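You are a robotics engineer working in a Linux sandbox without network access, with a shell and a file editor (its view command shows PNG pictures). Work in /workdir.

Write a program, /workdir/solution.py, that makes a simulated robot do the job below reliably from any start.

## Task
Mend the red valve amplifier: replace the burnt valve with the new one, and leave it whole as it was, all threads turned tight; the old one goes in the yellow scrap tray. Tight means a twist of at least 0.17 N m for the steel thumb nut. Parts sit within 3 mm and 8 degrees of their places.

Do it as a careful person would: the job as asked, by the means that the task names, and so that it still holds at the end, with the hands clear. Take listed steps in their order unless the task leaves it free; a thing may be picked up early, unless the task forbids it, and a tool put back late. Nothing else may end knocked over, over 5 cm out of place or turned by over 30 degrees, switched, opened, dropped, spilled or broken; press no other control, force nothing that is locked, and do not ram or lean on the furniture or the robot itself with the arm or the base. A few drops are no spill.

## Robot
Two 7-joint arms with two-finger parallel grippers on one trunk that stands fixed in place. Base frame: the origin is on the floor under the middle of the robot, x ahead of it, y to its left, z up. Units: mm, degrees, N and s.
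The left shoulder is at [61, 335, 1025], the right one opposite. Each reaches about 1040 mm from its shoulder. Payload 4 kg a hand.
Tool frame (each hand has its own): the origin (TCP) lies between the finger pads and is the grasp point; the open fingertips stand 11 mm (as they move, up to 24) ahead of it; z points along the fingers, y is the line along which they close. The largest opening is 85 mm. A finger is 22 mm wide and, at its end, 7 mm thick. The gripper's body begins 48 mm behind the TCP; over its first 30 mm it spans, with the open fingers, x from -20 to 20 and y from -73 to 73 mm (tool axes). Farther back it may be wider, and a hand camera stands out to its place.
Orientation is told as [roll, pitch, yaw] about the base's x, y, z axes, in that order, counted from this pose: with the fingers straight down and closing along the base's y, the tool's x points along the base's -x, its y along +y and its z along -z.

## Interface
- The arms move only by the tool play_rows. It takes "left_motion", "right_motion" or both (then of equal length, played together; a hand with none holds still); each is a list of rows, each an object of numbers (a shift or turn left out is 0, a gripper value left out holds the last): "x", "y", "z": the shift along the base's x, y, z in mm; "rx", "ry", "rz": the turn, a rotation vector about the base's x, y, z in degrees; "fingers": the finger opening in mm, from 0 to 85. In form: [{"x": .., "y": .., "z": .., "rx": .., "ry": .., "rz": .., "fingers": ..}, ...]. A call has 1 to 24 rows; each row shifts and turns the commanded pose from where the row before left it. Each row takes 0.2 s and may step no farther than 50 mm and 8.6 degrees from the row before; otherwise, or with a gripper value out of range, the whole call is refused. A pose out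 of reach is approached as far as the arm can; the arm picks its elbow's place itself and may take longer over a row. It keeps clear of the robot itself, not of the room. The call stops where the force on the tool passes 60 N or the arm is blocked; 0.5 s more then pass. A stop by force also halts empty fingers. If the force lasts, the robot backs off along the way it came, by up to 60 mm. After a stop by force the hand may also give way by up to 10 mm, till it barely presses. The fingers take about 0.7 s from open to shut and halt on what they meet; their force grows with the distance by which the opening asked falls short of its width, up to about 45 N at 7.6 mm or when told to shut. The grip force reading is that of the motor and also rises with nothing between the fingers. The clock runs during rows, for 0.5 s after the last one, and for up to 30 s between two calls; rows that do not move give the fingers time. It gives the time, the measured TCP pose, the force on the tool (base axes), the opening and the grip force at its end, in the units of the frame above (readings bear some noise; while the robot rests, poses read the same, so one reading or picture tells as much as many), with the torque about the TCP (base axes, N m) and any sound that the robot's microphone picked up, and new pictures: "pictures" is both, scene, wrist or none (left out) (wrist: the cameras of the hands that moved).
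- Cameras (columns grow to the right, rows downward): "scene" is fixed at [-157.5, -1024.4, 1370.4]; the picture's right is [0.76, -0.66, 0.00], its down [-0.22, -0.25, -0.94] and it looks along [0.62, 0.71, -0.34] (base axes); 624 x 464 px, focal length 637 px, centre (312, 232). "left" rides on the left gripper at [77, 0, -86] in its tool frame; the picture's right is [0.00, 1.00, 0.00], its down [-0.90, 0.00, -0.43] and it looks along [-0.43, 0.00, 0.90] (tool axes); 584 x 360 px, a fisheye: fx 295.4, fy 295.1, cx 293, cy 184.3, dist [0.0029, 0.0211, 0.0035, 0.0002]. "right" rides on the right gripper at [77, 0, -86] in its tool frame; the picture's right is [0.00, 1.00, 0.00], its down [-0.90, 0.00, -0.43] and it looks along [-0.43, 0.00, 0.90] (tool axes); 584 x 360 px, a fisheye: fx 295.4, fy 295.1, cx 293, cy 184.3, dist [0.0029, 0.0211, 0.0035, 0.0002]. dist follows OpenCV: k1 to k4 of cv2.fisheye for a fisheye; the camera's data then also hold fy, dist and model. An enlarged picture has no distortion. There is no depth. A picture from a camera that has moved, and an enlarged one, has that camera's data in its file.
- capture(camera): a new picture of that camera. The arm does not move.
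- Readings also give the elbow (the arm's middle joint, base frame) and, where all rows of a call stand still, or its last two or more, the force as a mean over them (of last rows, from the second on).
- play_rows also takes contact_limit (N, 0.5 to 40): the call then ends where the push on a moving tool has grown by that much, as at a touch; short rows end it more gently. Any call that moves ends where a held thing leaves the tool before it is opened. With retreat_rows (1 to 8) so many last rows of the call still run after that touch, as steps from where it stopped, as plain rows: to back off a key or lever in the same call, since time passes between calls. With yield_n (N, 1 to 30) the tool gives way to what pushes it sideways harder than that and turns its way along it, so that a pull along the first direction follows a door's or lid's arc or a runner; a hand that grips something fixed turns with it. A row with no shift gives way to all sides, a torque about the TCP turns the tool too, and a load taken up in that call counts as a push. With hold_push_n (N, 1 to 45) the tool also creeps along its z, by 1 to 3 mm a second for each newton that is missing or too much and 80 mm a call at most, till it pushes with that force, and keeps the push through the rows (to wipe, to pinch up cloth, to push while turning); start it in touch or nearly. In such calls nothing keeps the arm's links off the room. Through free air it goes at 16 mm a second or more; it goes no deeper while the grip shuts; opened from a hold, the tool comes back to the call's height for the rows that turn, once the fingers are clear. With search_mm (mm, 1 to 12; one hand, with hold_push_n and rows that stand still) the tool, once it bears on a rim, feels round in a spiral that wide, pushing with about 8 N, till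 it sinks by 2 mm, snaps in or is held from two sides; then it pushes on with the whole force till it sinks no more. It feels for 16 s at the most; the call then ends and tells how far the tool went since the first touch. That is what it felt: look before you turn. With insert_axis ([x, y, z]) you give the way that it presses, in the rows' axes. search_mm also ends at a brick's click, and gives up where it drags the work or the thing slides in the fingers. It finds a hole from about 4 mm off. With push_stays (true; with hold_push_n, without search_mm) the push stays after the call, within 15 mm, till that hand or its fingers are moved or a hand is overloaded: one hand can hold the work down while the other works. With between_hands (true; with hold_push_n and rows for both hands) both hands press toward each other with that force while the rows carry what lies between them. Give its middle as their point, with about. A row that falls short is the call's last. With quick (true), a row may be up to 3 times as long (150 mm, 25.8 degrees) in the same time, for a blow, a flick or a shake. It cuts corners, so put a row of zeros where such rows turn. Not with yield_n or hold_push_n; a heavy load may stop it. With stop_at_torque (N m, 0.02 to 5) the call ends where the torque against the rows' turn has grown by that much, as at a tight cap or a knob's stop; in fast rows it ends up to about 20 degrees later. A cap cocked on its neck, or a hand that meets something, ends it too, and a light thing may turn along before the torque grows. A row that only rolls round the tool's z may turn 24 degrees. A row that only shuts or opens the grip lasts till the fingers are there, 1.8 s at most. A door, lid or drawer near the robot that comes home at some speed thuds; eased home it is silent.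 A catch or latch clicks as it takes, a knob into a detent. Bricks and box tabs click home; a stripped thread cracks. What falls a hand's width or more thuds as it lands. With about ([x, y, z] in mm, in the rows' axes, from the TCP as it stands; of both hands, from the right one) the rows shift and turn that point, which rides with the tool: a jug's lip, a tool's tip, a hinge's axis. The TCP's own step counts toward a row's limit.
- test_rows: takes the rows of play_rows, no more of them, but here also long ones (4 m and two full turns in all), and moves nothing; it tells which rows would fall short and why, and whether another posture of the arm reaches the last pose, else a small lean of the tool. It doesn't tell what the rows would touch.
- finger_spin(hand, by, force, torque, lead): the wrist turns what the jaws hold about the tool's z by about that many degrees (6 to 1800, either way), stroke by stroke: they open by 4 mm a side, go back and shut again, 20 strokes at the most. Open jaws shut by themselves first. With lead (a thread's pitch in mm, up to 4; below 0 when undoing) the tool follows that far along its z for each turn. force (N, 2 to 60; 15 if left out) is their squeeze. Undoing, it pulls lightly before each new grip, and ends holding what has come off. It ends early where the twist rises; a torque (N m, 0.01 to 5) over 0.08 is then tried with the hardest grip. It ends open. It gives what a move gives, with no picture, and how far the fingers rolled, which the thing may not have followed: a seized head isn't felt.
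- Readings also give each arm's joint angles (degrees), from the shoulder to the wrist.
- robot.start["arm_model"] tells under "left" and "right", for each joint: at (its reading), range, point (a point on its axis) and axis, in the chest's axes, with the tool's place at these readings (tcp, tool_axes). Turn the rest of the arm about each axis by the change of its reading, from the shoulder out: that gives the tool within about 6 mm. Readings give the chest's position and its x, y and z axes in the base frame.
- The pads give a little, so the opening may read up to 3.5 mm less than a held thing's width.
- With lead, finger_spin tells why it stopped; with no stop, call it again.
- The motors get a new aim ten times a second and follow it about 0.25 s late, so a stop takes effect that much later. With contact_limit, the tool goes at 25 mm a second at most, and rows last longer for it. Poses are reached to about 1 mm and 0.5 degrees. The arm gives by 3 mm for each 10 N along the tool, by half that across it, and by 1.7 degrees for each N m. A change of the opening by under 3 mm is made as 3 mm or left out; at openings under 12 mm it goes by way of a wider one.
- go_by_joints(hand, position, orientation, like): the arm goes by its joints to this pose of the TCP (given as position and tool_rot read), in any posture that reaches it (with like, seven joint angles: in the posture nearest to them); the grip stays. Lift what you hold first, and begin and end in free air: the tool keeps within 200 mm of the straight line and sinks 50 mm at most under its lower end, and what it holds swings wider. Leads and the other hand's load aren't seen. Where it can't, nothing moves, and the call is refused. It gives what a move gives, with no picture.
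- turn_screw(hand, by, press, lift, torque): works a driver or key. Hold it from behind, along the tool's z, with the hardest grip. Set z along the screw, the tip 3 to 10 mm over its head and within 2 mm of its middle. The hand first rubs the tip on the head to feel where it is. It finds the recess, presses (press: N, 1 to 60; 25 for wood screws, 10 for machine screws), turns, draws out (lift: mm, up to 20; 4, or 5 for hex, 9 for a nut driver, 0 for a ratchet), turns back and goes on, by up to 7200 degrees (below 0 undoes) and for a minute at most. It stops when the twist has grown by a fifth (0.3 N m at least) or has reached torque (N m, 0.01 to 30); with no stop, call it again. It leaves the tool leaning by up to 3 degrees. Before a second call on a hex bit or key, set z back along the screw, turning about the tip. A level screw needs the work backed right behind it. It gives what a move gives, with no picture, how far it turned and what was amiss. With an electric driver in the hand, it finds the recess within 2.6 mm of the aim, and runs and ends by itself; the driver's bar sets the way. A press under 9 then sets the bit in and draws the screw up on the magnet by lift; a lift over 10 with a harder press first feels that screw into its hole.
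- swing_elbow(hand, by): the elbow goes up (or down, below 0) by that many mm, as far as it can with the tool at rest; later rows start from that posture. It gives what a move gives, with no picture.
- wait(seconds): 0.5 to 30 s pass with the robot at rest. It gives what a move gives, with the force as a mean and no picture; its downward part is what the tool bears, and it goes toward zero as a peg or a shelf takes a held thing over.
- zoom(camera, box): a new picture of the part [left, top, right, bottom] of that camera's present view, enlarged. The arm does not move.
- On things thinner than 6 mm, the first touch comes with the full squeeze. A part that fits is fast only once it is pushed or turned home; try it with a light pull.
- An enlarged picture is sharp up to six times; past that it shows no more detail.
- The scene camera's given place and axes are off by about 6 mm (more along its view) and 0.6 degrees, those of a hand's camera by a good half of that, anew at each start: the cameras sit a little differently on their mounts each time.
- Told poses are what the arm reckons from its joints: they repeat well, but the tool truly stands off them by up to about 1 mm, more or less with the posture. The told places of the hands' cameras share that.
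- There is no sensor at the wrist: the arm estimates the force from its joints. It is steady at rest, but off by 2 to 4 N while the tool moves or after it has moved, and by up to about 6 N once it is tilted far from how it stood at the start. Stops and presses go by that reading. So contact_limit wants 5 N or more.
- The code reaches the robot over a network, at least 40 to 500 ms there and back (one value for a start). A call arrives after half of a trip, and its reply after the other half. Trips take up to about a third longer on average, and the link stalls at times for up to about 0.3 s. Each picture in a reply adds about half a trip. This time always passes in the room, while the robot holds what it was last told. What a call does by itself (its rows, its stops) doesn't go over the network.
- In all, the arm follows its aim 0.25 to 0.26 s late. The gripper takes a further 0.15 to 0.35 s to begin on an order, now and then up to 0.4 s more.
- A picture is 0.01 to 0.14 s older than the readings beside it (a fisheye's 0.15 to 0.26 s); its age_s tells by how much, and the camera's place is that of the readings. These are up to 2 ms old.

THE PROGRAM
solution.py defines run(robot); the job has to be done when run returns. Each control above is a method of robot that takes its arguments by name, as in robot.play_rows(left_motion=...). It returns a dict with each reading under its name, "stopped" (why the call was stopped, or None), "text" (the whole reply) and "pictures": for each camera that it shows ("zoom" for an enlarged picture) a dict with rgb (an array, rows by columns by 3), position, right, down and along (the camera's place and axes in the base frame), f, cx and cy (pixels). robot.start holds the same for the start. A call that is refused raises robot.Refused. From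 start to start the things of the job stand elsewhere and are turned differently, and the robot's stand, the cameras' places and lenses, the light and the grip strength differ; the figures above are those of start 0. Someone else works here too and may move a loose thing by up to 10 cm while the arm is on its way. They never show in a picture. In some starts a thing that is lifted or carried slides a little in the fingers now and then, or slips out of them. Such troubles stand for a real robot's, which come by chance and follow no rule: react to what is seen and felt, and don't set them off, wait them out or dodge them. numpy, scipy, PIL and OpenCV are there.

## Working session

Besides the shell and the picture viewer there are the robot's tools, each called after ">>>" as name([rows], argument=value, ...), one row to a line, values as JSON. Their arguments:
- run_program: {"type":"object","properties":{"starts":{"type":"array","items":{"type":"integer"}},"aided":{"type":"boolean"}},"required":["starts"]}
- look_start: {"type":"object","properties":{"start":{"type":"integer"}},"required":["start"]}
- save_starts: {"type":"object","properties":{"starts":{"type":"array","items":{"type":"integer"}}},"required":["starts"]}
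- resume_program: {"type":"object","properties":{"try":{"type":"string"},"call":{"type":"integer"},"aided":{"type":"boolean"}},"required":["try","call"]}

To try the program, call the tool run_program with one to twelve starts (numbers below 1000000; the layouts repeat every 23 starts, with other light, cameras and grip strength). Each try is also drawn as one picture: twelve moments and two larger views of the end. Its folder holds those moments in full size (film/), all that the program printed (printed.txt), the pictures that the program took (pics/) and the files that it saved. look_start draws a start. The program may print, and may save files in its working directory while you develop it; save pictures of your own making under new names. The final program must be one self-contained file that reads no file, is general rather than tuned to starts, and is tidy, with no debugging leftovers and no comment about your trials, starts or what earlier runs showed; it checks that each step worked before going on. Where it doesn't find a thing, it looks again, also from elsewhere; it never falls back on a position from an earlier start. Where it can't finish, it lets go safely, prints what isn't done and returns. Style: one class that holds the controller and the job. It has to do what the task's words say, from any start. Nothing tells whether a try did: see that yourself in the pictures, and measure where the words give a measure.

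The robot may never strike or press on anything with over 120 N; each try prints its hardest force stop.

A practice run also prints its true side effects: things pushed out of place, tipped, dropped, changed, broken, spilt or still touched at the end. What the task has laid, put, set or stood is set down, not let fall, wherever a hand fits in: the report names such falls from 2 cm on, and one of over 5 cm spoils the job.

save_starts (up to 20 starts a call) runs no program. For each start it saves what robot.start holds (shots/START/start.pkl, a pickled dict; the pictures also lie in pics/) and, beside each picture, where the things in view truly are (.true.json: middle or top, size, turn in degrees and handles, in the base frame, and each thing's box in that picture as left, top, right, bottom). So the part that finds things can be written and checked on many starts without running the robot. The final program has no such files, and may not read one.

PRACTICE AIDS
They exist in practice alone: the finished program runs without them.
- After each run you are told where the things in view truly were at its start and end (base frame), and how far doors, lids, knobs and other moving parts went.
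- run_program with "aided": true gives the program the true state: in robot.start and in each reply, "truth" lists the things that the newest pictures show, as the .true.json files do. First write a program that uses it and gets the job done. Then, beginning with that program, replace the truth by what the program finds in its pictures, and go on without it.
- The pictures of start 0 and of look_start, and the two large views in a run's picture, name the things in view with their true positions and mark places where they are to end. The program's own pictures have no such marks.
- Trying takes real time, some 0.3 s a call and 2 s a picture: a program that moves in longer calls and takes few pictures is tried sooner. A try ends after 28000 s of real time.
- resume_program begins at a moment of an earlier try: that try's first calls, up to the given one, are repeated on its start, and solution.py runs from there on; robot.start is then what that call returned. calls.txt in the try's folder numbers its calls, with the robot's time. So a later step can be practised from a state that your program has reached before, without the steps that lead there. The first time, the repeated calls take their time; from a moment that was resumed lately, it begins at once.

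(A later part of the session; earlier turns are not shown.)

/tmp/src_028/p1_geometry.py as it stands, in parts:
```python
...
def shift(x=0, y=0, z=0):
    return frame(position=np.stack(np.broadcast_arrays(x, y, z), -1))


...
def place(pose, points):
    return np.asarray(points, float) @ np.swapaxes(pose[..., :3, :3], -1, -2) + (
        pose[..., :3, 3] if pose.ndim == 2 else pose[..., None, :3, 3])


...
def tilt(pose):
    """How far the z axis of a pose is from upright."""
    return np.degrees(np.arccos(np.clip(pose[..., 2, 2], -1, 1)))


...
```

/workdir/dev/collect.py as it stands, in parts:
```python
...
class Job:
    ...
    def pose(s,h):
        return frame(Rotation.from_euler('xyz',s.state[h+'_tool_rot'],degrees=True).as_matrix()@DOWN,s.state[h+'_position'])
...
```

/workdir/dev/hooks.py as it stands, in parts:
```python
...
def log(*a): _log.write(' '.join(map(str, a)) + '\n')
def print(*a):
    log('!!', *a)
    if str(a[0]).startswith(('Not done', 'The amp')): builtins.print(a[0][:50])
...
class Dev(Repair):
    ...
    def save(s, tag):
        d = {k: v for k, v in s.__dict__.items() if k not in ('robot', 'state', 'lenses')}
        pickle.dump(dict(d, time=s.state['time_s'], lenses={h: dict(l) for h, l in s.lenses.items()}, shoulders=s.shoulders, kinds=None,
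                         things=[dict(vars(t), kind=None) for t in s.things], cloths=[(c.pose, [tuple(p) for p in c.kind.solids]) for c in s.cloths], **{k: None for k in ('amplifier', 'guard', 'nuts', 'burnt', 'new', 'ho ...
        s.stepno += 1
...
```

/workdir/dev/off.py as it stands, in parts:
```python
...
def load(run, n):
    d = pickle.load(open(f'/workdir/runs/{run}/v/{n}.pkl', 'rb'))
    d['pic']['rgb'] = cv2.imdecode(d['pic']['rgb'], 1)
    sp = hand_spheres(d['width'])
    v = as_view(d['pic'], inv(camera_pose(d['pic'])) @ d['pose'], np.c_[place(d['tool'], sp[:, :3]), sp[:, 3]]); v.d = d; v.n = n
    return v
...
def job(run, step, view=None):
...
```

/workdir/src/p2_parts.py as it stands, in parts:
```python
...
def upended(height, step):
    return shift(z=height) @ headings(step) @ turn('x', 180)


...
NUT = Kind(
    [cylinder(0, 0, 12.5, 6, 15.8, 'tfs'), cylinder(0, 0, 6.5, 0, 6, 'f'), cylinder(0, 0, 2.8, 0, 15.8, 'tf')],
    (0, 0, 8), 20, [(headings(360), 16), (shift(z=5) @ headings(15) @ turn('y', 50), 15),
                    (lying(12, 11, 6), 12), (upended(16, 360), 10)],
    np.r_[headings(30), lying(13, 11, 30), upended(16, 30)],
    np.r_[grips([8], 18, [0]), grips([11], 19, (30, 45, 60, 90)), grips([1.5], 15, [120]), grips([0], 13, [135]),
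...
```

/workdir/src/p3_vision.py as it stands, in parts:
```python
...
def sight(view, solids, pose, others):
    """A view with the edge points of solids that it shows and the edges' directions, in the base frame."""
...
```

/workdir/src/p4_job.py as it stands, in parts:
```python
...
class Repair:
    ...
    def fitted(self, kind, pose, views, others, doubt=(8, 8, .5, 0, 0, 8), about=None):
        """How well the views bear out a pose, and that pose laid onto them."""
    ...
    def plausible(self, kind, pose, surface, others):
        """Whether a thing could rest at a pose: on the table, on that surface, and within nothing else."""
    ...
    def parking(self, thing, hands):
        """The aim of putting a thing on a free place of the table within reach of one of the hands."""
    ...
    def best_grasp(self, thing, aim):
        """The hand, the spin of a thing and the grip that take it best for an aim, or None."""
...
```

```bash
cd /workdir && sed -n '/remove_nut \[.left/,$p' runs/042_start240/log.txt | cut -c1-230 | head -70
```

```text
== remove_nut ['left thumb nut'] t 340.4 cpu 15 wall 344
  spot amplifier r25 right views [27, 28] True [0.9] at [ 550.6 -392.5  799.1] err [ 0.6 -0.5  0.1] yaw -142.3/-143.0 tilt 0.0/0 cpu 0.2
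  check amplifier view 29 [0.79] at [ 550.6 -392.5  799.1] err [ 0.6 -0.5  0.1] yaw -142.3/-143.0 tilt 0.0/0
  centre right [-0.2 -0.   0. ] total [ 0.2 -0.9  0. ] F [3.0, 0.9, -0.9] at [ 632.5 -292.7  829.8]
  lift left thumb nut right strokes 33 width 23.1 force 39.7 joints [ -8.  50. -24.  75.  21.  60.  53.] t 531.5
    stop in row 3 (right hand): the held thing left the tool [ 632.4 -292.1  880.6] [-0.9, 0.9, -1.4] 534.6
!! the left thumb nut slipped out of the fingers
  spot left thumb nut r25 right views [30, 31] False [0.57, 0.52, 0.5, 0.45] at [ 632.3 -292.7  812.8] err [ 35.3 -10.7   6.8] yaw -108.5/-124.0 tilt 0.2/172 cpu 9.2
  spot left thumb nut r130 right views [32, 33] True [0.55, 0.55, 0.51, 0.51] at [ 747.8 -203.8  760.4] err [150.8  78.2 -45.6] yaw 29.7/-124.0 tilt 50.0/172 cpu 16.1
  spot left thumb nut r25 right views [34, 35] False [0.45, 0.42, 0.42, 0.39] at [ 747.8 -203.8  760.4] err [150.8  78.2 -45.6] yaw 29.7/-124.0 tilt 50.0/172 cpu 7.3
  spot left thumb nut r130 right views [36, 37] True [0.54, 0.52, 0.47, 0.46] at [ 746.9 -204.   760.5] err [149.9  78.  -45.5] yaw 27.8/-124.0 tilt 50.0/172 cpu 13.0
  spot left thumb nut r25 right views [38, 39] False [0.46, 0.43, 0.42, 0.42] at [ 746.9 -204.   760.5] err [149.9  78.  -45.5] yaw 27.8/-124.0 tilt 50.0/172 cpu 7.2
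  spot left thumb nut r130 right views [40, 41] False [0.31, 0.29, 0.25, 0.23] at [ 632.3 -292.7  812.8] err [ 35.3 -10.7   6.8] yaw -108.5/-124.0 tilt 0.2/172 cpu 6.9
  spot left thumb nut r130 right views [42, 43] False [0.37, 0.37, 0.36, 0.35] at [ 632.3 -292.7  812.8] err [ 35.3 -10.7   6.8] yaw -108.5/-124.0 tilt 0.2/172 cpu 6.4
    jump [171. -40. 129.  74.  65.  68. -47.] [  3.  36. -30.  72.  52.  61. -42.]
  spot left thumb nut r130 right views [44, 45] False [0.36, 0.35, 0.34, 0.33] at [ 632.3 -292.7  812.8] err [ 35.3 -10.7   6.8] yaw -108.5/-124.0 tilt 0.2/172 cpu 9.7
  spot left thumb nut r130 right views [46, 47] False [0.29, 0.28, 0.28, 0.27] at [ 632.3 -292.7  812.8] err [ 35.3 -10.7   6.8] yaw -108.5/-124.0 tilt 0.2/172 cpu 4.1
  spot left thumb nut r130 right views [48, 49] False [0.44, 0.43, 0.43, 0.42] at [ 632.3 -292.7  812.8] err [ 35.3 -10.7   6.8] yaw -108.5/-124.0 tilt 0.2/172 cpu 8.7
  spot left thumb nut r130 right views [50, 51] False [0.4, 0.39, 0.33, 0.32] at [ 632.3 -292.7  812.8] err [ 35.3 -10.7   6.8] yaw -108.5/-124.0 tilt 0.2/172 cpu 11.6
  spot left thumb nut r130 right views [52, 53] False [0.38, 0.37, 0.35, 0.35] at [ 632.3 -292.7  812.8] err [ 35.3 -10.7   6.8] yaw -108.5/-124.0 tilt 0.2/172 cpu 6.5
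  spot left thumb nut r130 right views [54, 55] False [0.29, 0.24, 0.23, 0.23] at [ 632.3 -292.7  812.8] err [ 35.3 -10.7   6.8] yaw -108.5/-124.0 tilt 0.2/172 cpu 4.3
  spot left thumb nut r130 right views [56, 57] False [0.2, 0.19, 0.18, 0.17] at [ 632.3 -292.7  812.8] err [ 35.3 -10.7   6.8] yaw -108.5/-124.0 tilt 0.2/172 cpu 4.7
  spot left thumb nut r130 right views [58, 59] False [0.3, 0.25, 0.24, 0.24] at [ 632.3 -292.7  812.8] err [ 35.3 -10.7   6.8] yaw -108.5/-124.0 tilt 0.2/172 cpu 4.4
  spot left thumb nut r130 right views [60, 61] False [0.29, 0.26, 0.26, 0.25] at [ 632.3 -292.7  812.8] err [ 35.3 -10.7   6.8] yaw -108.5/-124.0 tilt 0.2/172 cpu 4.4
  spot left thumb nut r130 right views [62, 63] False [0.27, 0.24, 0.23, 0.23] at [ 632.3 -292.7  812.8] err [ 35.3 -10.7   6.8] yaw -108.5/-124.0 tilt 0.2/172 cpu 4.4
!! the left thumb nut is nowhere to be seen
  spot left thumb nut r25 right views [64, 65] False [0.59, 0.51, 0.49, 0.48] at [ 632.3 -292.7  812.8] err [ 35.3 -10.7   6.8] yaw -108.5/-124.0 tilt 0.2/172 cpu 10.7
  spot left thumb nut r130 right views [66, 67] True [0.54, 0.53, 0.51, 0.51] at [ 747.8 -203.9  760.4] err [150.8  78.1 -45.6] yaw 28.3/-124.0 tilt 50.0/172 cpu 16.7
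  spot left thumb nut r25 right views [68, 69] False [0.46, 0.45, 0.42, 0.4] at [ 747.8 -203.9  760.4] err [150.8  78.1 -45.6] yaw 28.3/-124.0 tilt 50.0/172 cpu 6.4
  spot left thumb nut r130 right views [70, 71] True [0.54, 0.53, 0.53, 0.52] at [ 746.9 -203.9  760.4] err [149.9  78.1 -45.6] yaw 27.9/-124.0 tilt 50.0/172 cpu 14.8
  spot left thumb nut r25 right views [72, 73] False [0.45, 0.45, 0.4, 0.39] at [ 746.9 -203.9  760.4] err [149.9  78.1 -45.6] yaw 27.9/-124.0 tilt 50.0/172 cpu 7.6
  spot left thumb nut r130 right views [74, 75] False [0.27, 0.27, 0.25, 0.24] at [ 632.3 -292.7  812.8] err [ 35.3 -10.7   6.8] yaw -108.5/-124.0 tilt 0.2/172 cpu 7.1
  spot left thumb nut r130 right views [76, 77] False [0.33, 0.33, 0.32, 0.32] at [ 632.3 -292.7  812.8] err [ 35.3 -10.7   6.8] yaw -108.5/-124.0 tilt 0.2/172 cpu 6.2
    jump [170. -41. 127.  74.  67.  70. -48.] [  3.  36. -30.  72.  52.  62. -42.]
  spot left thumb nut r130 right views [78, 79] False [0.44, 0.4, 0.39, 0.38] at [ 632.3 -292.7  812.8] err [ 35.3 -10.7   6.8] yaw -108.5/-124.0 tilt 0.2/172 cpu 10.4
  spot left thumb nut r130 right views [80, 81] False [0.31, 0.29, 0.29, 0.27] at [ 632.3 -292.7  812.8] err [ 35.3 -10.7   6.8] yaw -108.5/-124.0 tilt 0.2/172 cpu 4.7
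  spot left thumb nut r130 right views [82, 83] False [0.45, 0.43, 0.43, 0.42] at [ 632.3 -292.7  812.8] err [ 35.3 -10.7   6.8] yaw -108.5/-124.0 tilt 0.2/172 cpu 9.7
  spot left thumb nut r130 right views [84, 85] False [0.4, 0.39, 0.37, 0.36] at [ 632.3 -292.7  812.8] err [ 35.3 -10.7   6.8] yaw -108.5/-124.0 tilt 0.2/172 cpu 12.9
  spot left thumb nut r130 right views [86, 87] False [0.41, 0.37, 0.36, 0.35] at [ 632.3 -292.7  812.8] err [ 35.3 -10.7   6.8] yaw -108.5/-124.0 tilt 0.2/172 cpu 7.5
  spot left thumb nut r130 right views [88, 89] False [0.28, 0.23, 0.23, 0.23] at [ 632.3 -292.7  812.8] err [ 35.3 -10.7   6.8] yaw -108.5/-124.0 tilt 0.2/172 cpu 4.9
  spot left thumb nut r130 right views [90, 91] False [0.2, 0.19, 0.18, 0.18] at [ 632.3 -292.7  812.8] err [ 35.3 -10.7   6.8] yaw -108.5/-124.0 tilt 0.2/172 cpu 4.5
  spot left thumb nut r130 right views [92, 93] False [0.23, 0.23, 0.23, 0.22] at [ 632.3 -292.7  812.8] err [ 35.3 -10.7   6.8] yaw -108.5/-124.0 tilt 0.2/172 cpu 4.5
  spot left thumb nut r130 right views [94, 95] False [0.28, 0.28, 0.25, 0.25] at [ 632.3 -292.7  812.8] err [ 35.3 -10.7   6.8] yaw -108.5/-124.0 tilt 0.2/172 cpu 4.9
  spot left thumb nut r130 right views [96, 97] False [0.24, 0.22, 0.22, 0.22] at [ 632.3 -292.7  812.8] err [ 35.3 -10.7   6.8] yaw -108.5/-124.0 tilt 0.2/172 cpu 4.6
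!! the left thumb nut is nowhere to be seen
  spot left thumb nut r25 right views [98, 99] False [0.49, 0.45, 0.44, 0.44] at [ 632.3 -292.7  812.8] err [ 35.3 -10.7   6.8] yaw -108.5/-124.0 tilt 0.2/172 cpu 10.9
  spot left thumb nut r130 right views [100, 101] True [0.57, 0.56, 0.56, 0.54] at [ 747.5 -204.1  760.4] err [150.5  77.9 -45.6] yaw 28.9/-124.0 tilt 50.0/172 cpu 16.7
  spot left thumb nut r25 right views [102, 103] False [0.47, 0.46, 0.46, 0.41] at [ 747.5 -204.1  760.4] err [150.5  77.9 -45.6] yaw 28.9/-124.0 tilt 50.0/172 cpu 7.7
  spot left thumb nut r130 right views [104, 105] True [0.51, 0.5, 0.5, 0.5] at [ 747.2 -204.   760.5] err [150.2  78.  -45.5] yaw 35.0/-124.0 tilt 50.0/172 cpu 13.8
  spot left thumb nut r25 right views [106, 107] False [0.43, 0.42, 0.41, 0.41] at [ 747.2 -204.   760.5] err [150.2  78.  -45.5] yaw 35.0/-124.0 tilt 50.0/172 cpu 10.0
  spot left thumb nut r130 right views [108, 109] False [0.34, 0.31, 0.31, 0.3] at [ 632.3 -292.7  812.8] err [ 35.3 -10.7   6.8] yaw -108.5/-124.0 tilt 0.2/172 cpu 7.8
  spot left thumb nut r130 right views [110, 111] False [0.33, 0.31, 0.31, 0.31] at [ 632.3 -292.7  812.8] err [ 35.3 -10.7   6.8] yaw -108.5/-124.0 tilt 0.2/172 cpu 6.4
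    jump [171. -40. 129.  75.  65.  68. -47.] [  3.  36. -31.  72.  52.  62. -42.]
  spot left thumb nut r130 right views [112, 113] False [0.46, 0.43, 0.41, 0.36] at [ 632.3 -292.7  812.8] err [ 35.3 -10.7   6.8] yaw -108.5/-124.0 tilt 0.2/172 cpu 11.5
  spot left thumb nut r130 right views [114, 115] False [0.38, 0.35, 0.34, 0.33] at [ 632.3 -292.7  812.8] err [ 35.3 -10.7   6.8] yaw -108.5/-124.0 tilt 0.2/172 cpu 5.5
  spot left thumb nut r130 right views [116, 117] False [0.25, 0.19, 0.19, 0.19] at [ 632.3 -292.7  812.8] err [ 35.3 -10.7   6.8] yaw -108.5/-124.0 tilt 0.2/172 cpu 6.1
  spot left thumb nut r130 right views [118, 119] False [0.39, 0.39, 0.39, 0.38] at [ 632.3 -292.7  812.8] err [ 35.3 -10.7   6.8] yaw -108.5/-124.0 tilt 0.2/172 cpu 12.8
  spot left thumb nut r130 right views [120, 121] False [0.37, 0.36, 0.36, 0.36] at [ 632.3 -292.7  812.8] err [ 35.3 -10.7   6.8] yaw -108.5/-124.0 tilt 0.2/172 cpu 6.9
  spot left thumb nut r130 right views [122, 123] False [0.28, 0.25, 0.24, 0.23] at [ 632.3 -292.7  812.8] err [ 35.3 -10.7   6.8] yaw -108.5/-124.0 tilt 0.2/172 cpu 4.4
  spot left thumb nut r130 right views [124, 125] False [0.2, 0.18, 0.17, 0.16] at [ 632.3 -292.7  812.8] err [ 35.3 -10.7   6.8] yaw -108.5/-124.0 tilt 0.2/172 cpu 4.4
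  spot left thumb nut r130 right views [126, 127] False [0.25, 0.24, 0.24, 0.22] at [ 632.3 -292.7  812.8] err [ 35.3 -10.7   6.8] yaw -108.5/-124.0 tilt 0.2/172 cpu 4.8
  spot left thumb nut r130 right views [128, 129] False [0.28, 0.28, 0.26, 0.24] at [ 632.3 -292.7  812.8] err [ 35.3 -10.7   6.8] yaw -108.5/-124.0 tilt 0.2/172 cpu 4.7
  spot left thumb nut r130 right views [130, 131] False [0.23, 0.21, 0.2, 0.2] at [ 632.3 -292.7  812.8] err [ 35.3 -10.7   6.8] yaw -108.5/-124.0 tilt 0.2/172 cpu 4.5
!! the left thumb nut is nowhere to be seen
  spot left thumb nut r25 right views [132, 133] False [0.41, 0.41, 0.41, 0.4] at [ 632.3 -292.7  812.8] err [ 35.3 -10.7   6.8] yaw -108.5/-124.0 tilt 0.2/172 cpu 6.6
  spot left thumb nut r130 right views [134, 135] True [0.51, 0.5, 0.5, 0.49] at [ 748.2 -204.2  760.4] err [151.2  77.8 -45.6] yaw 30.9/-124.0 tilt 50.0/172 cpu 12.6
  spot left thumb nut r25 right views [136, 137] False [0.47, 0.43, 0.42, 0.42] at [ 748.2 -204.2  760.4] err [151.2  77.8 -45.6] yaw 30.9/-124.0 tilt 50.0/172 cpu 7.5
  spot left thumb nut r130 right views [138, 139] True [0.51, 0.51, 0.5, 0.5] at [ 748.  -203.7  760.2] err [151.   78.3 -45.8] yaw 31.3/-124.0 tilt 50.0/172 cpu 13.5
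  spot left thumb nut r25 right views [140, 141] False [0.47, 0.46, 0.42, 0.42] at [ 748.  -203.7  760.2] err [151.   78.3 -45.8] yaw 31.3/-124.0 tilt 50.0/172 cpu 7.4
  spot left thumb nut r130 right views [142, 143] False [0.31, 0.31, 0.22, 0.2] at [ 632.3 -292.7  812.8] err [ 35.3 -10.7   6.8] yaw -108.5/-124.0 tilt 0.2/172 cpu 7.3
```

View /workdir/runs/042_start240/film.png

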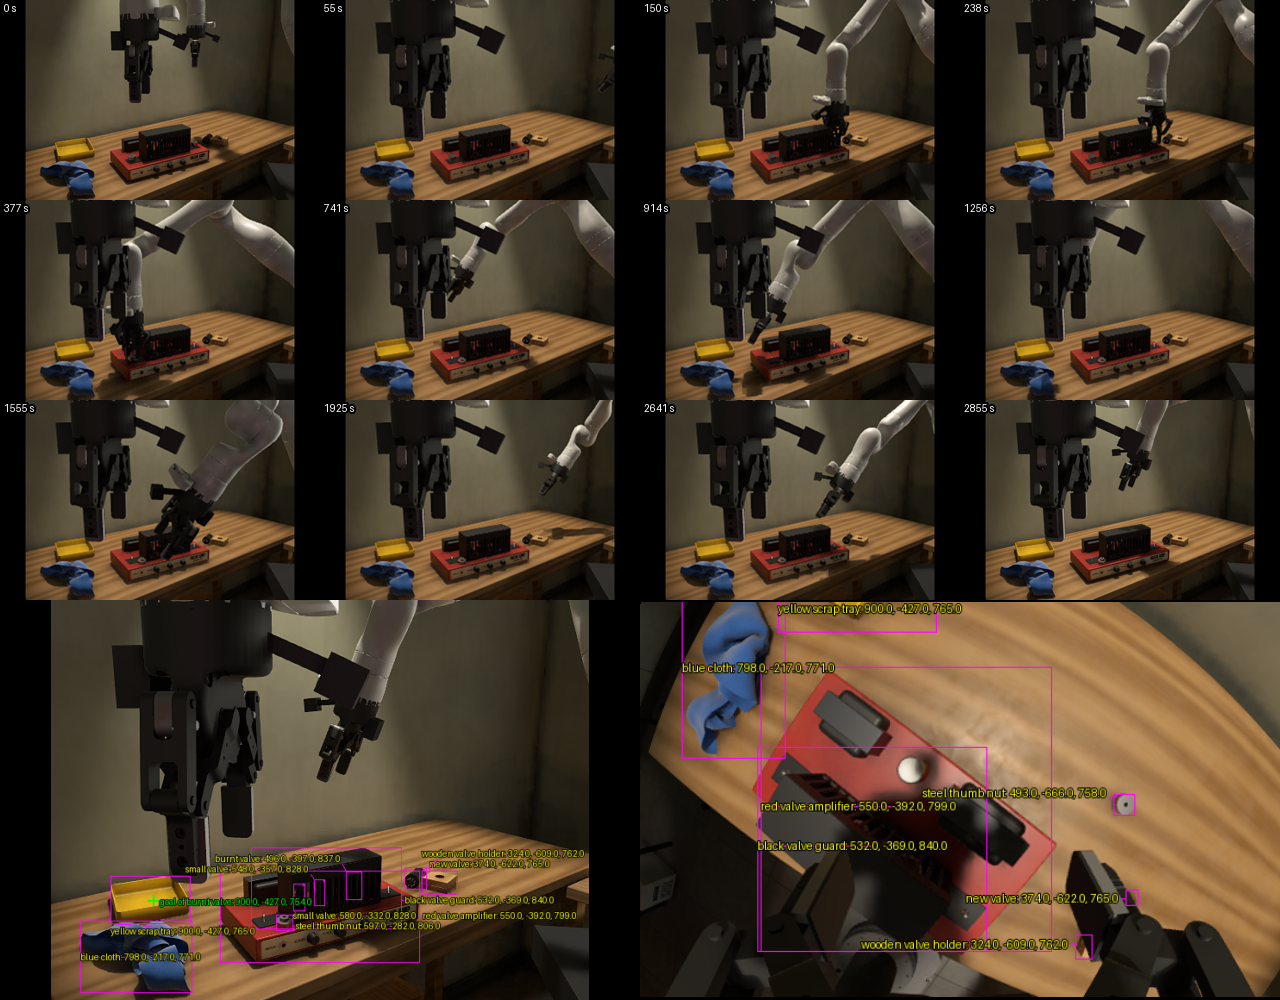

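```bash
cd /workdir && cat dev/off.py dev/nb2.py; python - <<'E'
exec(open('/workdir/dev/off.py').read())
import pickle
ims=[]
for n in (30,31,32,33,64,65):
    d=pickle.load(open(f'runs/042_start240/v/{n}.pkl','rb'))
    im=cv2.imdecode(d['pic']['rgb'],1); print(im.shape, [t for t in d['truth'] if 'nut' in t['name']][:2])
    ims.append(cv2.resize(im,(440,440)))
from PIL import Image
Image.fromarray(np.vstack([np.hstack(ims[:3]),np.hstack(ims[3:])])).save('/tmp/m.png')
E
```

```text
"""offline helpers: rebuild a Repair from saved views"""
import sys, pickle, types, glob, os, time
import numpy as np, cv2
src = ''.join(open(f'/workdir/src/{n}.py').read() for n in ('p0_head', 'p1_geometry', 'p2_parts', 'p3_vision', 'p4_job'))
exec(compile(src, '/workdir/solution.py', 'exec'))
np.set_printoptions(precision=2, suppress=True, linewidth=200)
def load(run, n):
    d = pickle.load(open(f'/workdir/runs/{run}/v/{n}.pkl', 'rb'))
    d['pic']['rgb'] = cv2.imdecode(d['pic']['rgb'], 1)
    sp = hand_spheres(d['width'])
    v = as_view(d['pic'], inv(camera_pose(d['pic'])) @ d['pose'], np.c_[place(d['tool'], sp[:, :3]), sp[:, 3]]); v.d = d; v.n = n
    return v
class Fake:
    Refused = KeyError
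    def __init__(s, n=0): s.start = pickle.load(open(f'/workdir/shots/{n}/start.pkl', 'rb'))
def job(run, step, view=None):
    j = Repair(Fake()); d = pickle.load(open(f'/workdir/runs/{run}/state{step}.pkl', 'rb'))
    for k, v in d.items():
        if v is not None and k not in ('things', 'time', 'cloths'): setattr(j, k, v)
    j.doubts = {h: np.zeros(6) for h in HANDS}; j.hand = j.hand or 'left'
    j.cloths = [SimpleNamespace(pose=p, kind=SimpleNamespace(solids=[Solid(*x) for x in c])) for p, c in d.get('cloths', [])]
    for k, t in enumerate(d['things']):
        if t['name'] == 'cloth': j.cloths.append(SimpleNamespace(pose=t['pose'], kind=SimpleNamespace(solids=[Solid(*p) for p in t['kind']])))
        else: vars(j.things[k]).update({a: b for a, b in t.items() if a != 'kind'})
    if view is not None:
        for t in j.things:
            if t.name != 'cloth': t.pose, t.seated = view.d['things'][t.name]
    return j
def truth(v, name): return [t for t in v.d['truth'] or [] if name in t['name']]
def draw(v, items, gamma=.7):
    im = (255 * (v.image[..., ::-1] / 255) ** gamma).astype(np.uint8).copy()
    for solids, pose, col in items:
        _, p, _ = sight(v, solids, pose, [])
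        for u in image_of(v, p): cv2.circle(im, (int(u[0]), int(u[1])), 1, col, -1)
    c = np.zeros((584, 584, 3), np.uint8); c[:im.shape[0], :im.shape[1]] = im[:584, :584]
    cv2.putText(c, str(v.n), (4, 16), 0, .55, (0, 255, 255), 1)
    return c
def montage(ims, cols, scale=1):
    ims = [cv2.resize(i, None, fx=scale, fy=scale, interpolation=cv2.INTER_AREA) for i in ims]
    while len(ims) % cols: ims.append(0 * ims[0])
    cv2.imwrite('/tmp/m.png', np.vstack([np.hstack(ims[i:i + cols]) for i in range(0, len(ims), cols)]))
exec(open('/workdir/dev/off.py').read())
import re
cases=[('034_start164',29),('034_start164',67),('034_start164',105),('034_start164',121),('034_start164',123),('034_start164',57),('034_start164',75),('034_start164',109),('034_start164',47),('034_start164',85),('034_start186',136),('034_start186',186),('034_start186',108),('034_start186',112),('034_start186',96),('034_start186',184),('032_start142',55),('032_start142',67),('032_start142',79),('032_start146',42),('032_start146',50),('032_start146',59),('032_start146',81),('032_start139',29),('032_start141',44),('032_start141',54),('032_start141',63),('032_start141',95),('032_start141',119),('032_start143',60),('032_start151',29),('032_start151',33),('032_start140',31),('032_start148',28),('030_start123',34),('030_start123',48)]
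for R,n in cases:
    l=next(l for l in open(f'/workdir/runs/{R}/log.txt') if re.search(rf'views \[{n}, ',l))
    m=re.match(r'  spot (.*) r(\d+) (\w+) views',l)
    vs=[load(R,n),load(R,n+1)]; j=job(R,1,vs[0]); j.hand=m[3]; j.doubts={h:(0,)*6 for h in HANDS}
    thing=next(t for t in j.things if t.name==m[1]); thing.origin=thing.pose
    a,b=[v.pose for v in vs]
    # where the views look
    A=np.array([np.eye(3)-np.outer(p[:3,2],p[:3,2]) for p in (a,b)]); c=np.linalg.solve(A.sum(0),A[0]@where(a)+A[1]@where(b))
    if int(m[2])==25: c=middle(thing)
    sup=[]; f=j.fitted; j.fitted=lambda *a,**k:(lambda r:(sup.append(r[0]),r)[1])(f(*a,**k))
    t=time.time(); ok=j.spot(thing,vs,c,int(m[2]))
    T=[t for t in truth(vs[1],'thumb nut')]
    T=min(T,key=lambda t:norm(np.array(t['centre'])-c)) if T else None
    print(R,n,m[2],ok,np.round(sorted(sup)[-2:],2),'truth off centre',T and round(norm((np.array(T['centre'])-c)[:2])),'err',ok and T and round(norm(middle(thing)-T['centre']),1),round(tilt(thing.pose)),T and T['tilt'],'cpu',round(time.time()-t,1),len(sup))
(584, 584, 3) [{'name': 'steel thumb nut', 'centre': [597.0, -282.0, 806.0], 'size': [25.0, 25.0, 16.0], 'yaw': -124.0, 'tilt': 172, 'foot_top_z': [795.0, 816.0]}, {'name': 'steel thumb nut', 'centre': [493.0, -666.0, 758.0], 'size': [25.0, 25.0, 16.0], 'yaw': -97.0, 'tilt': 0, 'foot_top_z': [750.0, 766.0]}]
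(584, 584, 3) [{'name': 'steel thumb nut', 'centre': [597.0, -282.0, 806.0], 'size': [25.0, 25.0, 16.0], 'yaw': -124.0, 'tilt': 172, 'foot_top_z': [795.0, 816.0]}, {'name': 'steel thumb nut', 'centre': [493.0, -666.0, 758.0], 'size': [25.0, 25.0, 16.0], 'yaw': -97.0, 'tilt': 0, 'foot_top_z': [750.0, 766.0]}]
(584, 584, 3) [{'name': 'steel thumb nut', 'centre': [597.0, -282.0, 806.0], 'size': [25.0, 25.0, 16.0], 'yaw': -124.0, 'tilt': 172, 'foot_top_z': [795.0, 816.0]}, {'name': 'steel thumb nut', 'centre': [493.0, -666.0, 758.0], 'size': [25.0, 25.0, 16.0], 'yaw': -97.0, 'tilt': 0, 'foot_top_z': [750.0, 766.0]}]
(584, 584, 3) [{'name': 'steel thumb nut', 'centre': [597.0, -282.0, 806.0], 'size': [25.0, 25.0, 16.0], 'yaw': -124.0, 'tilt': 172, 'foot_top_z': [795.0, 816.0]}, {'name': 'steel thumb nut', 'centre': [493.0, -666.0, 758.0], 'size': [25.0, 25.0, 16.0], 'yaw': -97.0, 'tilt': 0, 'foot_top_z': [750.0, 766.0]}]
(584, 584, 3) [{'name': 'steel thumb nut', 'centre': [597.0, -282.0, 806.0], 'size': [25.0, 25.0, 16.0], 'yaw': -124.0, 'tilt': 172, 'foot_top_z': [795.0, 816.0]}, {'name': 'steel thumb nut', 'centre': [493.0, -666.0, 758.0], 'size': [25.0, 25.0, 16.0], 'yaw': -97.0, 'tilt': 0, 'foot_top_z': [750.0, 766.0]}]
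(584, 584, 3) [{'name': 'steel thumb nut', 'centre': [597.0, -282.0, 806.0], 'size': [25.0, 25.0, 16.0], 'yaw': -124.0, 'tilt': 172, 'foot_top_z': [795.0, 816.0]}, {'name': 'steel thumb nut', 'centre': [493.0, -666.0, 758.0], 'size': [25.0, 25.0, 16.0], 'yaw': -97.0, 'tilt': 0, 'foot_top_z': [750.0, 766.0]}]
```

View /tmp/m.png

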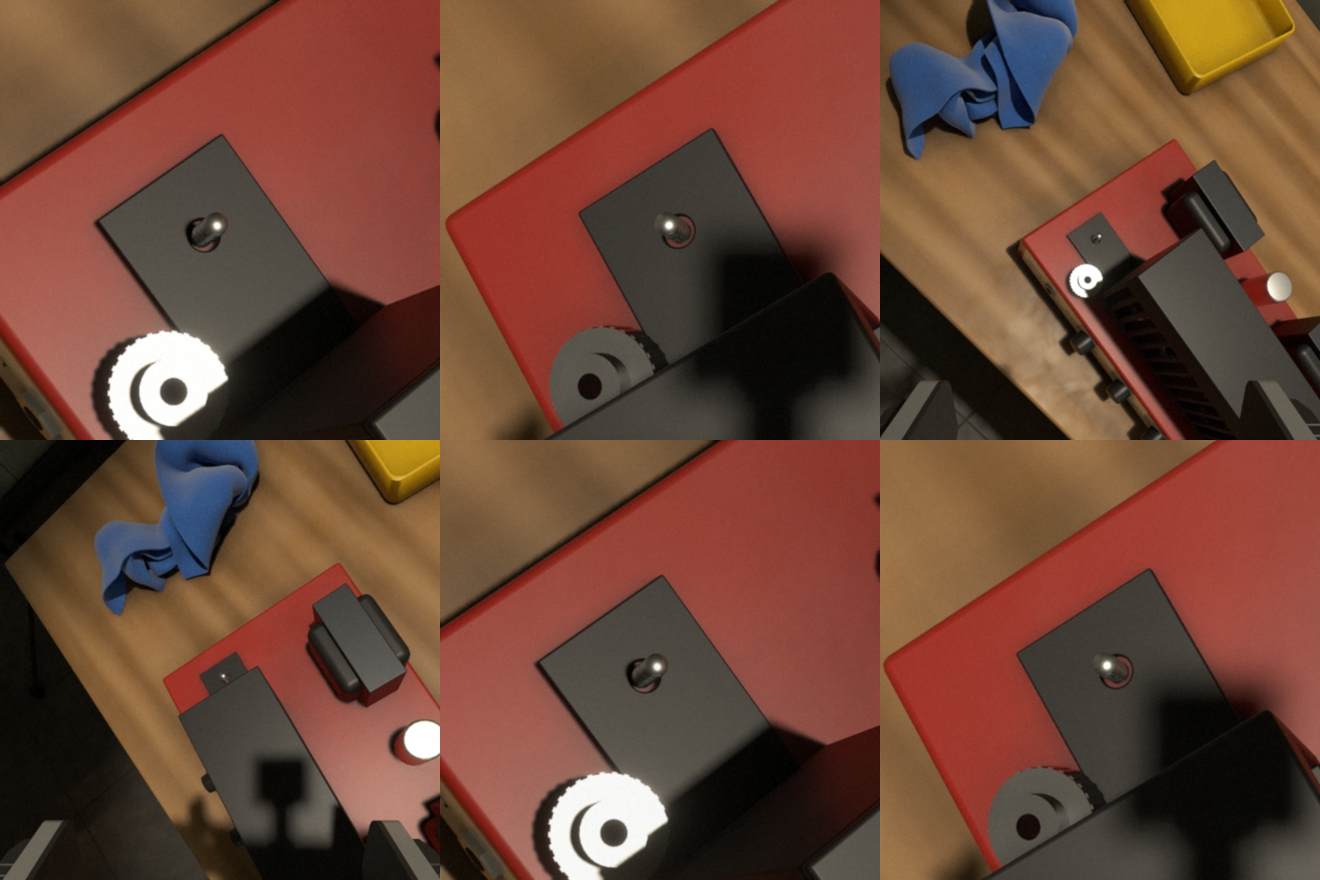

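```bash
cd /workdir && cat > /tmp/t1.py <<'E'
exec(open('/workdir/dev/off.py').read())
R='042_start240'
for n in (30,31,32,33,64,65,36,37):
    v=load(R,n); j=job(R,2,v); j.hand='right'; nut=j.nuts[1]
    others=j.others(nut)
    p0=shift(597,-282,j.amplifier.pose[2,3])@upended(16,360)[0]
    out=[]
    for doubt in (8,8,.5,0,0,8),(8,8,2,4,4,8):
        s,p=j.fitted(NUT,p0,[v],others,doubt); out.append((round(float(s),2), place(p,NUT.middle).round(1), round(tilt(p))))
    print(n,len(sight(v,NUT.solids,p0,others)[1]),len(sight(v,NUT.solids,p0,[])[1]),out, j.plausible(NUT,p0,j.amplifier.pose[2,3],others))
nut.pose=p0
for att in 0,:
    aim=j.parking(nut,j.hands); c=j.best_grasp(nut,aim); print(c and (c[0], round(180-tilt(c[2])), round(180-tilt(p0@c[1]@c[2]))))
E
python /tmp/t1.py; grep -n -B6 'no way to take' runs/042_start240/log.txt | cut -c1-220; python dev/nb2.py > /tmp/nb2_before.txt; cat /tmp/nb2_before.txt
```

```text
30 106 106 [(0.56, array([ 596. , -282.3,  804.1]), 180), (0.64, array([ 596.3, -283. ,  804.3]), 175)] True
31 98 116 [(0.58, array([ 596.2, -281.7,  804.1]), 180), (0.74, array([ 596.8, -282.3,  804. ]), 175)] True
32 135 135 [(0.54, array([ 596.1, -282.3,  804.1]), 180), (0.56, array([ 596.1, -282.4,  804. ]), 179)] True
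33 3 137 [(0.0, array([ 597. , -282. ,  804.1]), 180), (0.0, array([ 597. , -282. ,  804.1]), 180)] True
64 105 105 [(0.57, array([ 596.1, -282.2,  804.1]), 180), (0.65, array([ 596.4, -282.7,  804.2]), 176)] True
65 99 117 [(0.52, array([ 596.1, -281.4,  804.1]), 180), (0.65, array([ 596.6, -282.1,  804. ]), 174)] True
36 137 137 [(0.58, array([ 595.7, -282.1,  804.1]), 180), (0.6, array([ 595.7, -282.2,  804.1]), 179)] True
37 0 137 [(0.0, array([ 597. , -282. ,  804.1]), 180), (0.0, array([ 597. , -282. ,  804.1]), 180)] True
None
126-  spot left thumb nut r130 right views [196, 197] False [0.25, 0.24, 0.23, 0.23] at [ 632.3 -292.7  812.8] err [ 35.3 -10.7   6.8] yaw -108.5/-124.0 tilt 0.2/172 cpu 4.9
127-  spot left thumb nut r130 right views [198, 199] False [0.25, 0.24, 0.24, 0.24] at [ 632.3 -292.7  812.8] err [ 35.3 -10.7   6.8] yaw -108.5/-124.0 tilt 0.2/172 cpu 4.4
128-!! the left thumb nut is nowhere to be seen
129-  spot left thumb nut r25 right views [200, 201] False [0.44, 0.43, 0.42, 0.4] at [ 632.3 -292.7  812.8] err [ 35.3 -10.7   6.8] yaw -108.5/-124.0 tilt 0.2/172 cpu 9.1
130-  spot left thumb nut r130 right views [202, 203] True [0.57, 0.57, 0.56, 0.55] at [ 596.1 -282.2  804.1] err [-0.9 -0.2 -1.9] yaw -0.5/-124.0 tilt 0.0/172 cpu 22.8
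131-  spot left thumb nut r25 right views [204, 205] True [0.77, 0.52, 0.35, 0.35] at [ 597.  -283.4  798.7] err [ 0.  -1.4 -7.3] yaw -1.3/-124.0 tilt 0.4/172 cpu 2.5
132:!! there is no way to take the left thumb nut
034_start164 29 25 True [0.93 0.93] truth off centre 5 err 0.7 41 40 cpu 3.3 58
034_start164 67 25 True [0.92 0.92] truth off centre 5 err 0.6 40 40 cpu 3.3 58
034_start164 105 25 True [0.92 0.93] truth off centre 5 err 0.4 40 40 cpu 3.5 58
034_start164 121 130 False [0.29 0.29] truth off centre 240 err False 0 40 cpu 5.2 130
034_start164 123 25 True [0.7] truth off centre 304 err 306.6 90 40 cpu 0.1 1
034_start164 57 25 False [0.32 0.67] truth off centre 304 err False 90 40 cpu 3.2 81
034_start164 75 25 False [0.61 0.61] truth off centre 291 err False 90 40 cpu 10.8 191
034_start164 109 25 False [0.54 0.55] truth off centre 119 err False 90 40 cpu 9.3 226
034_start164 47 25 False [0.44 0.45] truth off centre 61 err False 90 0 cpu 8.0 186
034_start164 85 25 False [0.5 0.5] truth off centre 59 err False 90 0 cpu 9.9 250
034_start186 136 25 False [0.56 0.6 ] truth off centre 64 err False 50 0 cpu 6.1 195
034_start186 186 25 False [0.44 0.48] truth off centre 283 err False 90 0 cpu 8.5 235
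034_start186 108 25 False [0.28 0.29] truth off centre 131 err False 90 0 cpu 2.3 114
034_start186 112 25 False [0.55 0.56] truth off centre 415 err False 90 0 cpu 7.2 170
034_start186 96 130 False [0.48 0.49] truth off centre 381 err False 1 0 cpu 11.7 260
034_start186 184 130 True [0.55 0.57] truth off centre 381 err 283.1 90 0 cpu 10.7 226
032_start142 55 25 False [0.19 0.2 ] truth off centre 65 err False 1 180 cpu 3.3 97
032_start142 67 25 False [0.44 0.63] truth off centre 88 err False 90 180 cpu 3.1 84
032_start142 79 25 False [0.33 0.66] truth off centre 85 err False 90 180 cpu 2.5 67
032_start146 42 25 True [0.8 0.8] truth off centre 13 err 0.8 90 90 cpu 11.0 237
032_start146 50 25 True [0.83 0.83] truth off centre 5 err 0.6 90 90 cpu 11.4 253
032_start146 59 25 True [0.85 0.85] truth off centre 40 err 0.9 90 90 cpu 7.4 165
032_start146 81 130 True [0.59 0.6 ] truth off centre 40 err 0.7 90 90 cpu 9.7 169
032_start139 29 25 True [0.87 0.87] truth off centre 12 err 0.3 90 90 cpu 10.7 187
032_start141 44 25 True [0.81 0.85] truth off centre 35 err 0.3 90 90 cpu 12.4 286
032_start141 54 130 False [0.3 0.4] truth off centre 131 err False 90 0 cpu 7.9 170
032_start141 63 130 True [0.52 0.56] truth off centre 63 err 1.0 90 90 cpu 13.5 315
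032_start141 95 130 True [0.55 0.55] truth off centre 161 err 144.0 90 0 cpu 10.7 263
032_start141 119 25 False [0.44 0.45] truth off centre 36 err False 0 0 cpu 4.5 172
032_start143 60 25 False [0.53 0.53] truth off centre 104 err False 0 180 cpu 8.3 159
032_start151 29 25 False [0.58 0.6 ] truth off centre 73 err False 0 0 cpu 6.5 148
032_start151 33 25 False [0.55 0.56] truth off centre 81 err False 90 0 cpu 6.2 134
032_start140 31 130 True [0.66 0.67] truth off centre 109 err 7.6 0 0 cpu 10.3 205
032_start148 28 130 True [0.63 0.63] truth off centre 55 err 2.6 25 0 cpu 12.7 243
030_start123 34 25 True [0.89 0.89] truth off centre 17 err 0.4 90 90 cpu 9.3 189
030_start123 48 130 False [0.41 0.41] truth off centre 254 err False 0 90 cpu 10.0 230
```

```bash
cd /workdir && cat dev/dropper.py | head -60; cat dev/extra_drops.py.off | head -30; cat > /tmp/t2.py <<'E'
exec(open('/workdir/dev/off.py').read())
import re
for f in sorted(glob.glob('/workdir/runs/0[234]*/log.txt')):
    R=f.split('/')[-2]; L=open(f).read().split('\n')
    step=''
    for i,l in enumerate(L):
        if l.startswith('=='): step=l.split()[1]
        if l.startswith('!!') and 'nut slipped' in l:
            m=next((re.search(r'views \[(\d+)',x) for x in L[i:i+8] if 'spot' in x and 'nut' in x),None)
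            if not m: continue
            try: d=pickle.load(open(f'/workdir/runs/{R}/v/{m[1]}.pkl','rb'))
            except Exception: continue
            name=l[7:].split(' slipped')[0]; A=d['things']['amplifier'][0]; me=d['things'][name][0]
            other=d['things'][('left' if 'right' in name else 'right')+' thumb nut'][0]
            T=[t for t in d['truth'] or [] if 'nut' in t['name'] and norm(np.array(t['centre'])-place(other,NUT.middle))>6]
            art='DROP' in '\n'.join(L[max(0,i-4):i]).upper()
            print(R,step,'artificial' if art else 'real',[(place(inv(A),t['centre']).round().tolist(),t['tilt']) for t in T])
E
python /tmp/t2.py
```

```text
class Dropper(Dev):
    def __init__(s, robot):
        super().__init__(robot); s.rng = np.random.default_rng(int(robot.start['pictures']['left']['rgb'].sum()) + SALT)
    def persist(s, step, *a):
        p, n = DROPS.get(step.__name__, (0, 0)); s.budget = n * (s.rng.random() < p); s.stepname = step.__name__
        return super().persist(step, *a)
    def travel(s, goal):
        if s.held and s.budget > 0 and s.held is not s.holder and (s.held.kind is not NUT or tilt(s.held.pose) < 5):
            rows = s.way(goal)
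            if rows:
                s.budget -= 1; rows = rows + [{}] * 3
                moving = [k for k, r in enumerate(rows) if r and norm([r[c] for c in 'xyz']) > 1] or [0]
                k = max(int(s.rng.choice(moving)) - 1, 0); first = max(k - 15, 0)
                s.play(rows[:first]); log('  DROP', s.held.name, k, 'of', len(rows))
                s.play(rows[first:k] + [dict(rows[k], fingers=s.held.kind.width + 12.)] + rows[k + 1:k + 3])
                log('  dropped about', middle(s.held)); s.fingers(0)
        super().travel(goal)
Dev = Dropper
SALT = 0; DROPS = {'remove_nut': (1, 1), 'fit_nut': (1, 2)}
class Dropper(Dev):
    def __init__(s, robot):
        super().__init__(robot); s.rng = np.random.default_rng(int(robot.start['pictures']['left']['rgb'].sum()) + SALT)
    def persist(s, step, *a):
        p, n = DROPS.get(step.__name__, (0, 0)); s.budget = n * (s.rng.random() < p); s.stepname = step.__name__
        return super().persist(step, *a)
    def travel(s, goal):
        if s.held and s.budget > 0 and s.held is not s.holder and (s.held.kind is not NUT or tilt(s.held.pose) < 5):
            rows = s.way(goal)
            if rows:
                s.budget -= 1; rows = rows + [{}] * 3
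                moving = [k for k, r in enumerate(rows) if r and norm([r[c] for c in 'xyz']) > 1] or [0]
                k = max(int(s.rng.choice(moving)) - 1, 0); first = max(k - 15, 0)
                s.play(rows[:first]); log('  DROP', s.held.name, k, 'of', len(rows))
                s.play(rows[first:k] + [dict(rows[k], fingers=s.held.kind.width + 12.)] + rows[k + 1:k + 3])
                log('  dropped about', middle(s.held)); s.fingers(0)
        super().travel(goal)
Dev = Dropper
def _steps(s):
    st = Repair.steps(s); k = int(s.rng.integers(2)); return [st[0], st[1 + k], st[7 + k]]
Dropper.steps = _steps
025_start66 fit_nut real [([374.0, 178.0, -37.0], 50)]
028_start109 remove_nut real [([-254.0, 27.0, -38.0], 180)]
028_start85 fit_nut real [([328.0, 62.0, -38.0], 180)]
028_start92 fit_nut real [([427.0, 56.0, -37.0], 180)]
029_start85 fit_nut real [([329.0, 60.0, -38.0], 180)]
030_start123 remove_nut real [([-235.0, -103.0, -34.0], 90)]
032_start138 remove_nut artificial [([381.0, 60.0, -38.0], 180)]
032_start138 fit_nut artificial [([268.0, -65.0, -38.0], 180)]
032_start138 fit_nut artificial [([240.0, -3.0, -38.0], 0)]
032_start139 remove_nut artificial [([179.0, 1.0, -34.0], 90)]
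032_start139 fit_nut artificial [([513.0, -43.0, -38.0], 180)]
032_start139 fit_nut artificial [([198.0, -1.0, -36.0], 50)]
032_start140 remove_nut artificial [([-126.0, 1.0, 16.0], 0)]
032_start140 fit_nut artificial [([-187.0, -30.0, -38.0], 0)]
032_start140 fit_nut artificial [([-301.0, -7.0, -36.0], 50)]
032_start141 remove_nut artificial [([-155.0, -106.0, -34.0], 90)]
032_start141 fit_nut artificial [([-151.0, -79.0, -34.0], 90)]
032_start141 fit_nut real [([264.0, 74.0, -38.0], 180)]
032_start141 fit_nut artificial [([25.0, 0.0, 96.0], 0)]
032_start142 remove_nut artificial [([200.0, -107.0, -38.0], 0)]
032_start142 fit_nut artificial [([214.0, -136.0, -38.0], 180)]
032_start142 fit_nut artificial [([472.0, -97.0, -38.0], 180)]
032_start143 remove_nut artificial [([-327.0, -37.0, -38.0], 0)]
032_start143 fit_nut artificial [([-400.0, -78.0, -38.0], 180)]
032_start143 fit_nut artificial [([-398.0, -2.0, -38.0], 180)]
032_start145 remove_nut artificial [([213.0, -22.0, -38.0], 0)]
032_start145 fit_nut artificial [([155.0, -19.0, 8.0], 0)]
032_start145 fit_nut artificial [([150.0, -17.0, 8.0], 0)]
032_start146 remove_nut artificial [([208.0, -8.0, -38.0], 0)]
032_start146 fit_nut artificial [([172.0, -2.0, -34.0], 90)]
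032_start146 fit_nut real [([330.0, 22.0, -34.0], 90)]
032_start146 fit_nut artificial [([197.0, -29.0, -34.0], 90)]
032_start146 fit_nut real [([412.0, 129.0, -36.0], 50)]
032_start148 remove_nut artificial [([126.0, -0.0, 15.0], 0)]
032_start148 fit_nut artificial [([190.0, 214.0, -39.0], 180)]
032_start148 fit_nut artificial [([412.0, 188.0, -38.0], 0)]
032_start149 remove_nut artificial [([229.0, 32.0, -38.0], 0)]
032_start149 fit_nut artificial [([219.0, 17.0, -38.0], 180)]
032_start149 fit_nut real [([523.0, 162.0, -38.0], 0)]
032_start149 fit_nut artificial [([295.0, 18.0, -38.0], 0)]
032_start151 remove_nut artificial [([-155.0, -5.0, 8.0], 0)]
032_start151 fit_nut artificial [([-156.0, -5.0, 8.0], 0)]
032_start151 fit_nut artificial [([-146.0, -3.0, 12.0], 90)]
032_start154 remove_nut artificial [([-181.0, -154.0, -38.0], 180)]
032_start154 fit_nut artificial [([-197.0, -148.0, -38.0], 0)]
032_start154 fit_nut artificial [([-154.0, -94.0, -35.0], 50)]
034_start164 remove_nut real [([130.0, 3.0, 18.0], 40)]
034_start164 fit_nut real [([391.0, 86.0, -33.0], 90)]
034_start164 fit_nut real [([394.0, 62.0, -37.0], 180)]
035_start200 remove_nut real [([-180.0, -112.0, -34.0], 90)]
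035_start200 fit_nut real [([-193.0, -160.0, -38.0], 180)]
035_start200 fit_nut real [([-262.0, -171.0, -34.0], 90)]
042_start240 remove_nut real [([-104.0, -30.0, 10.0], 172)]
```

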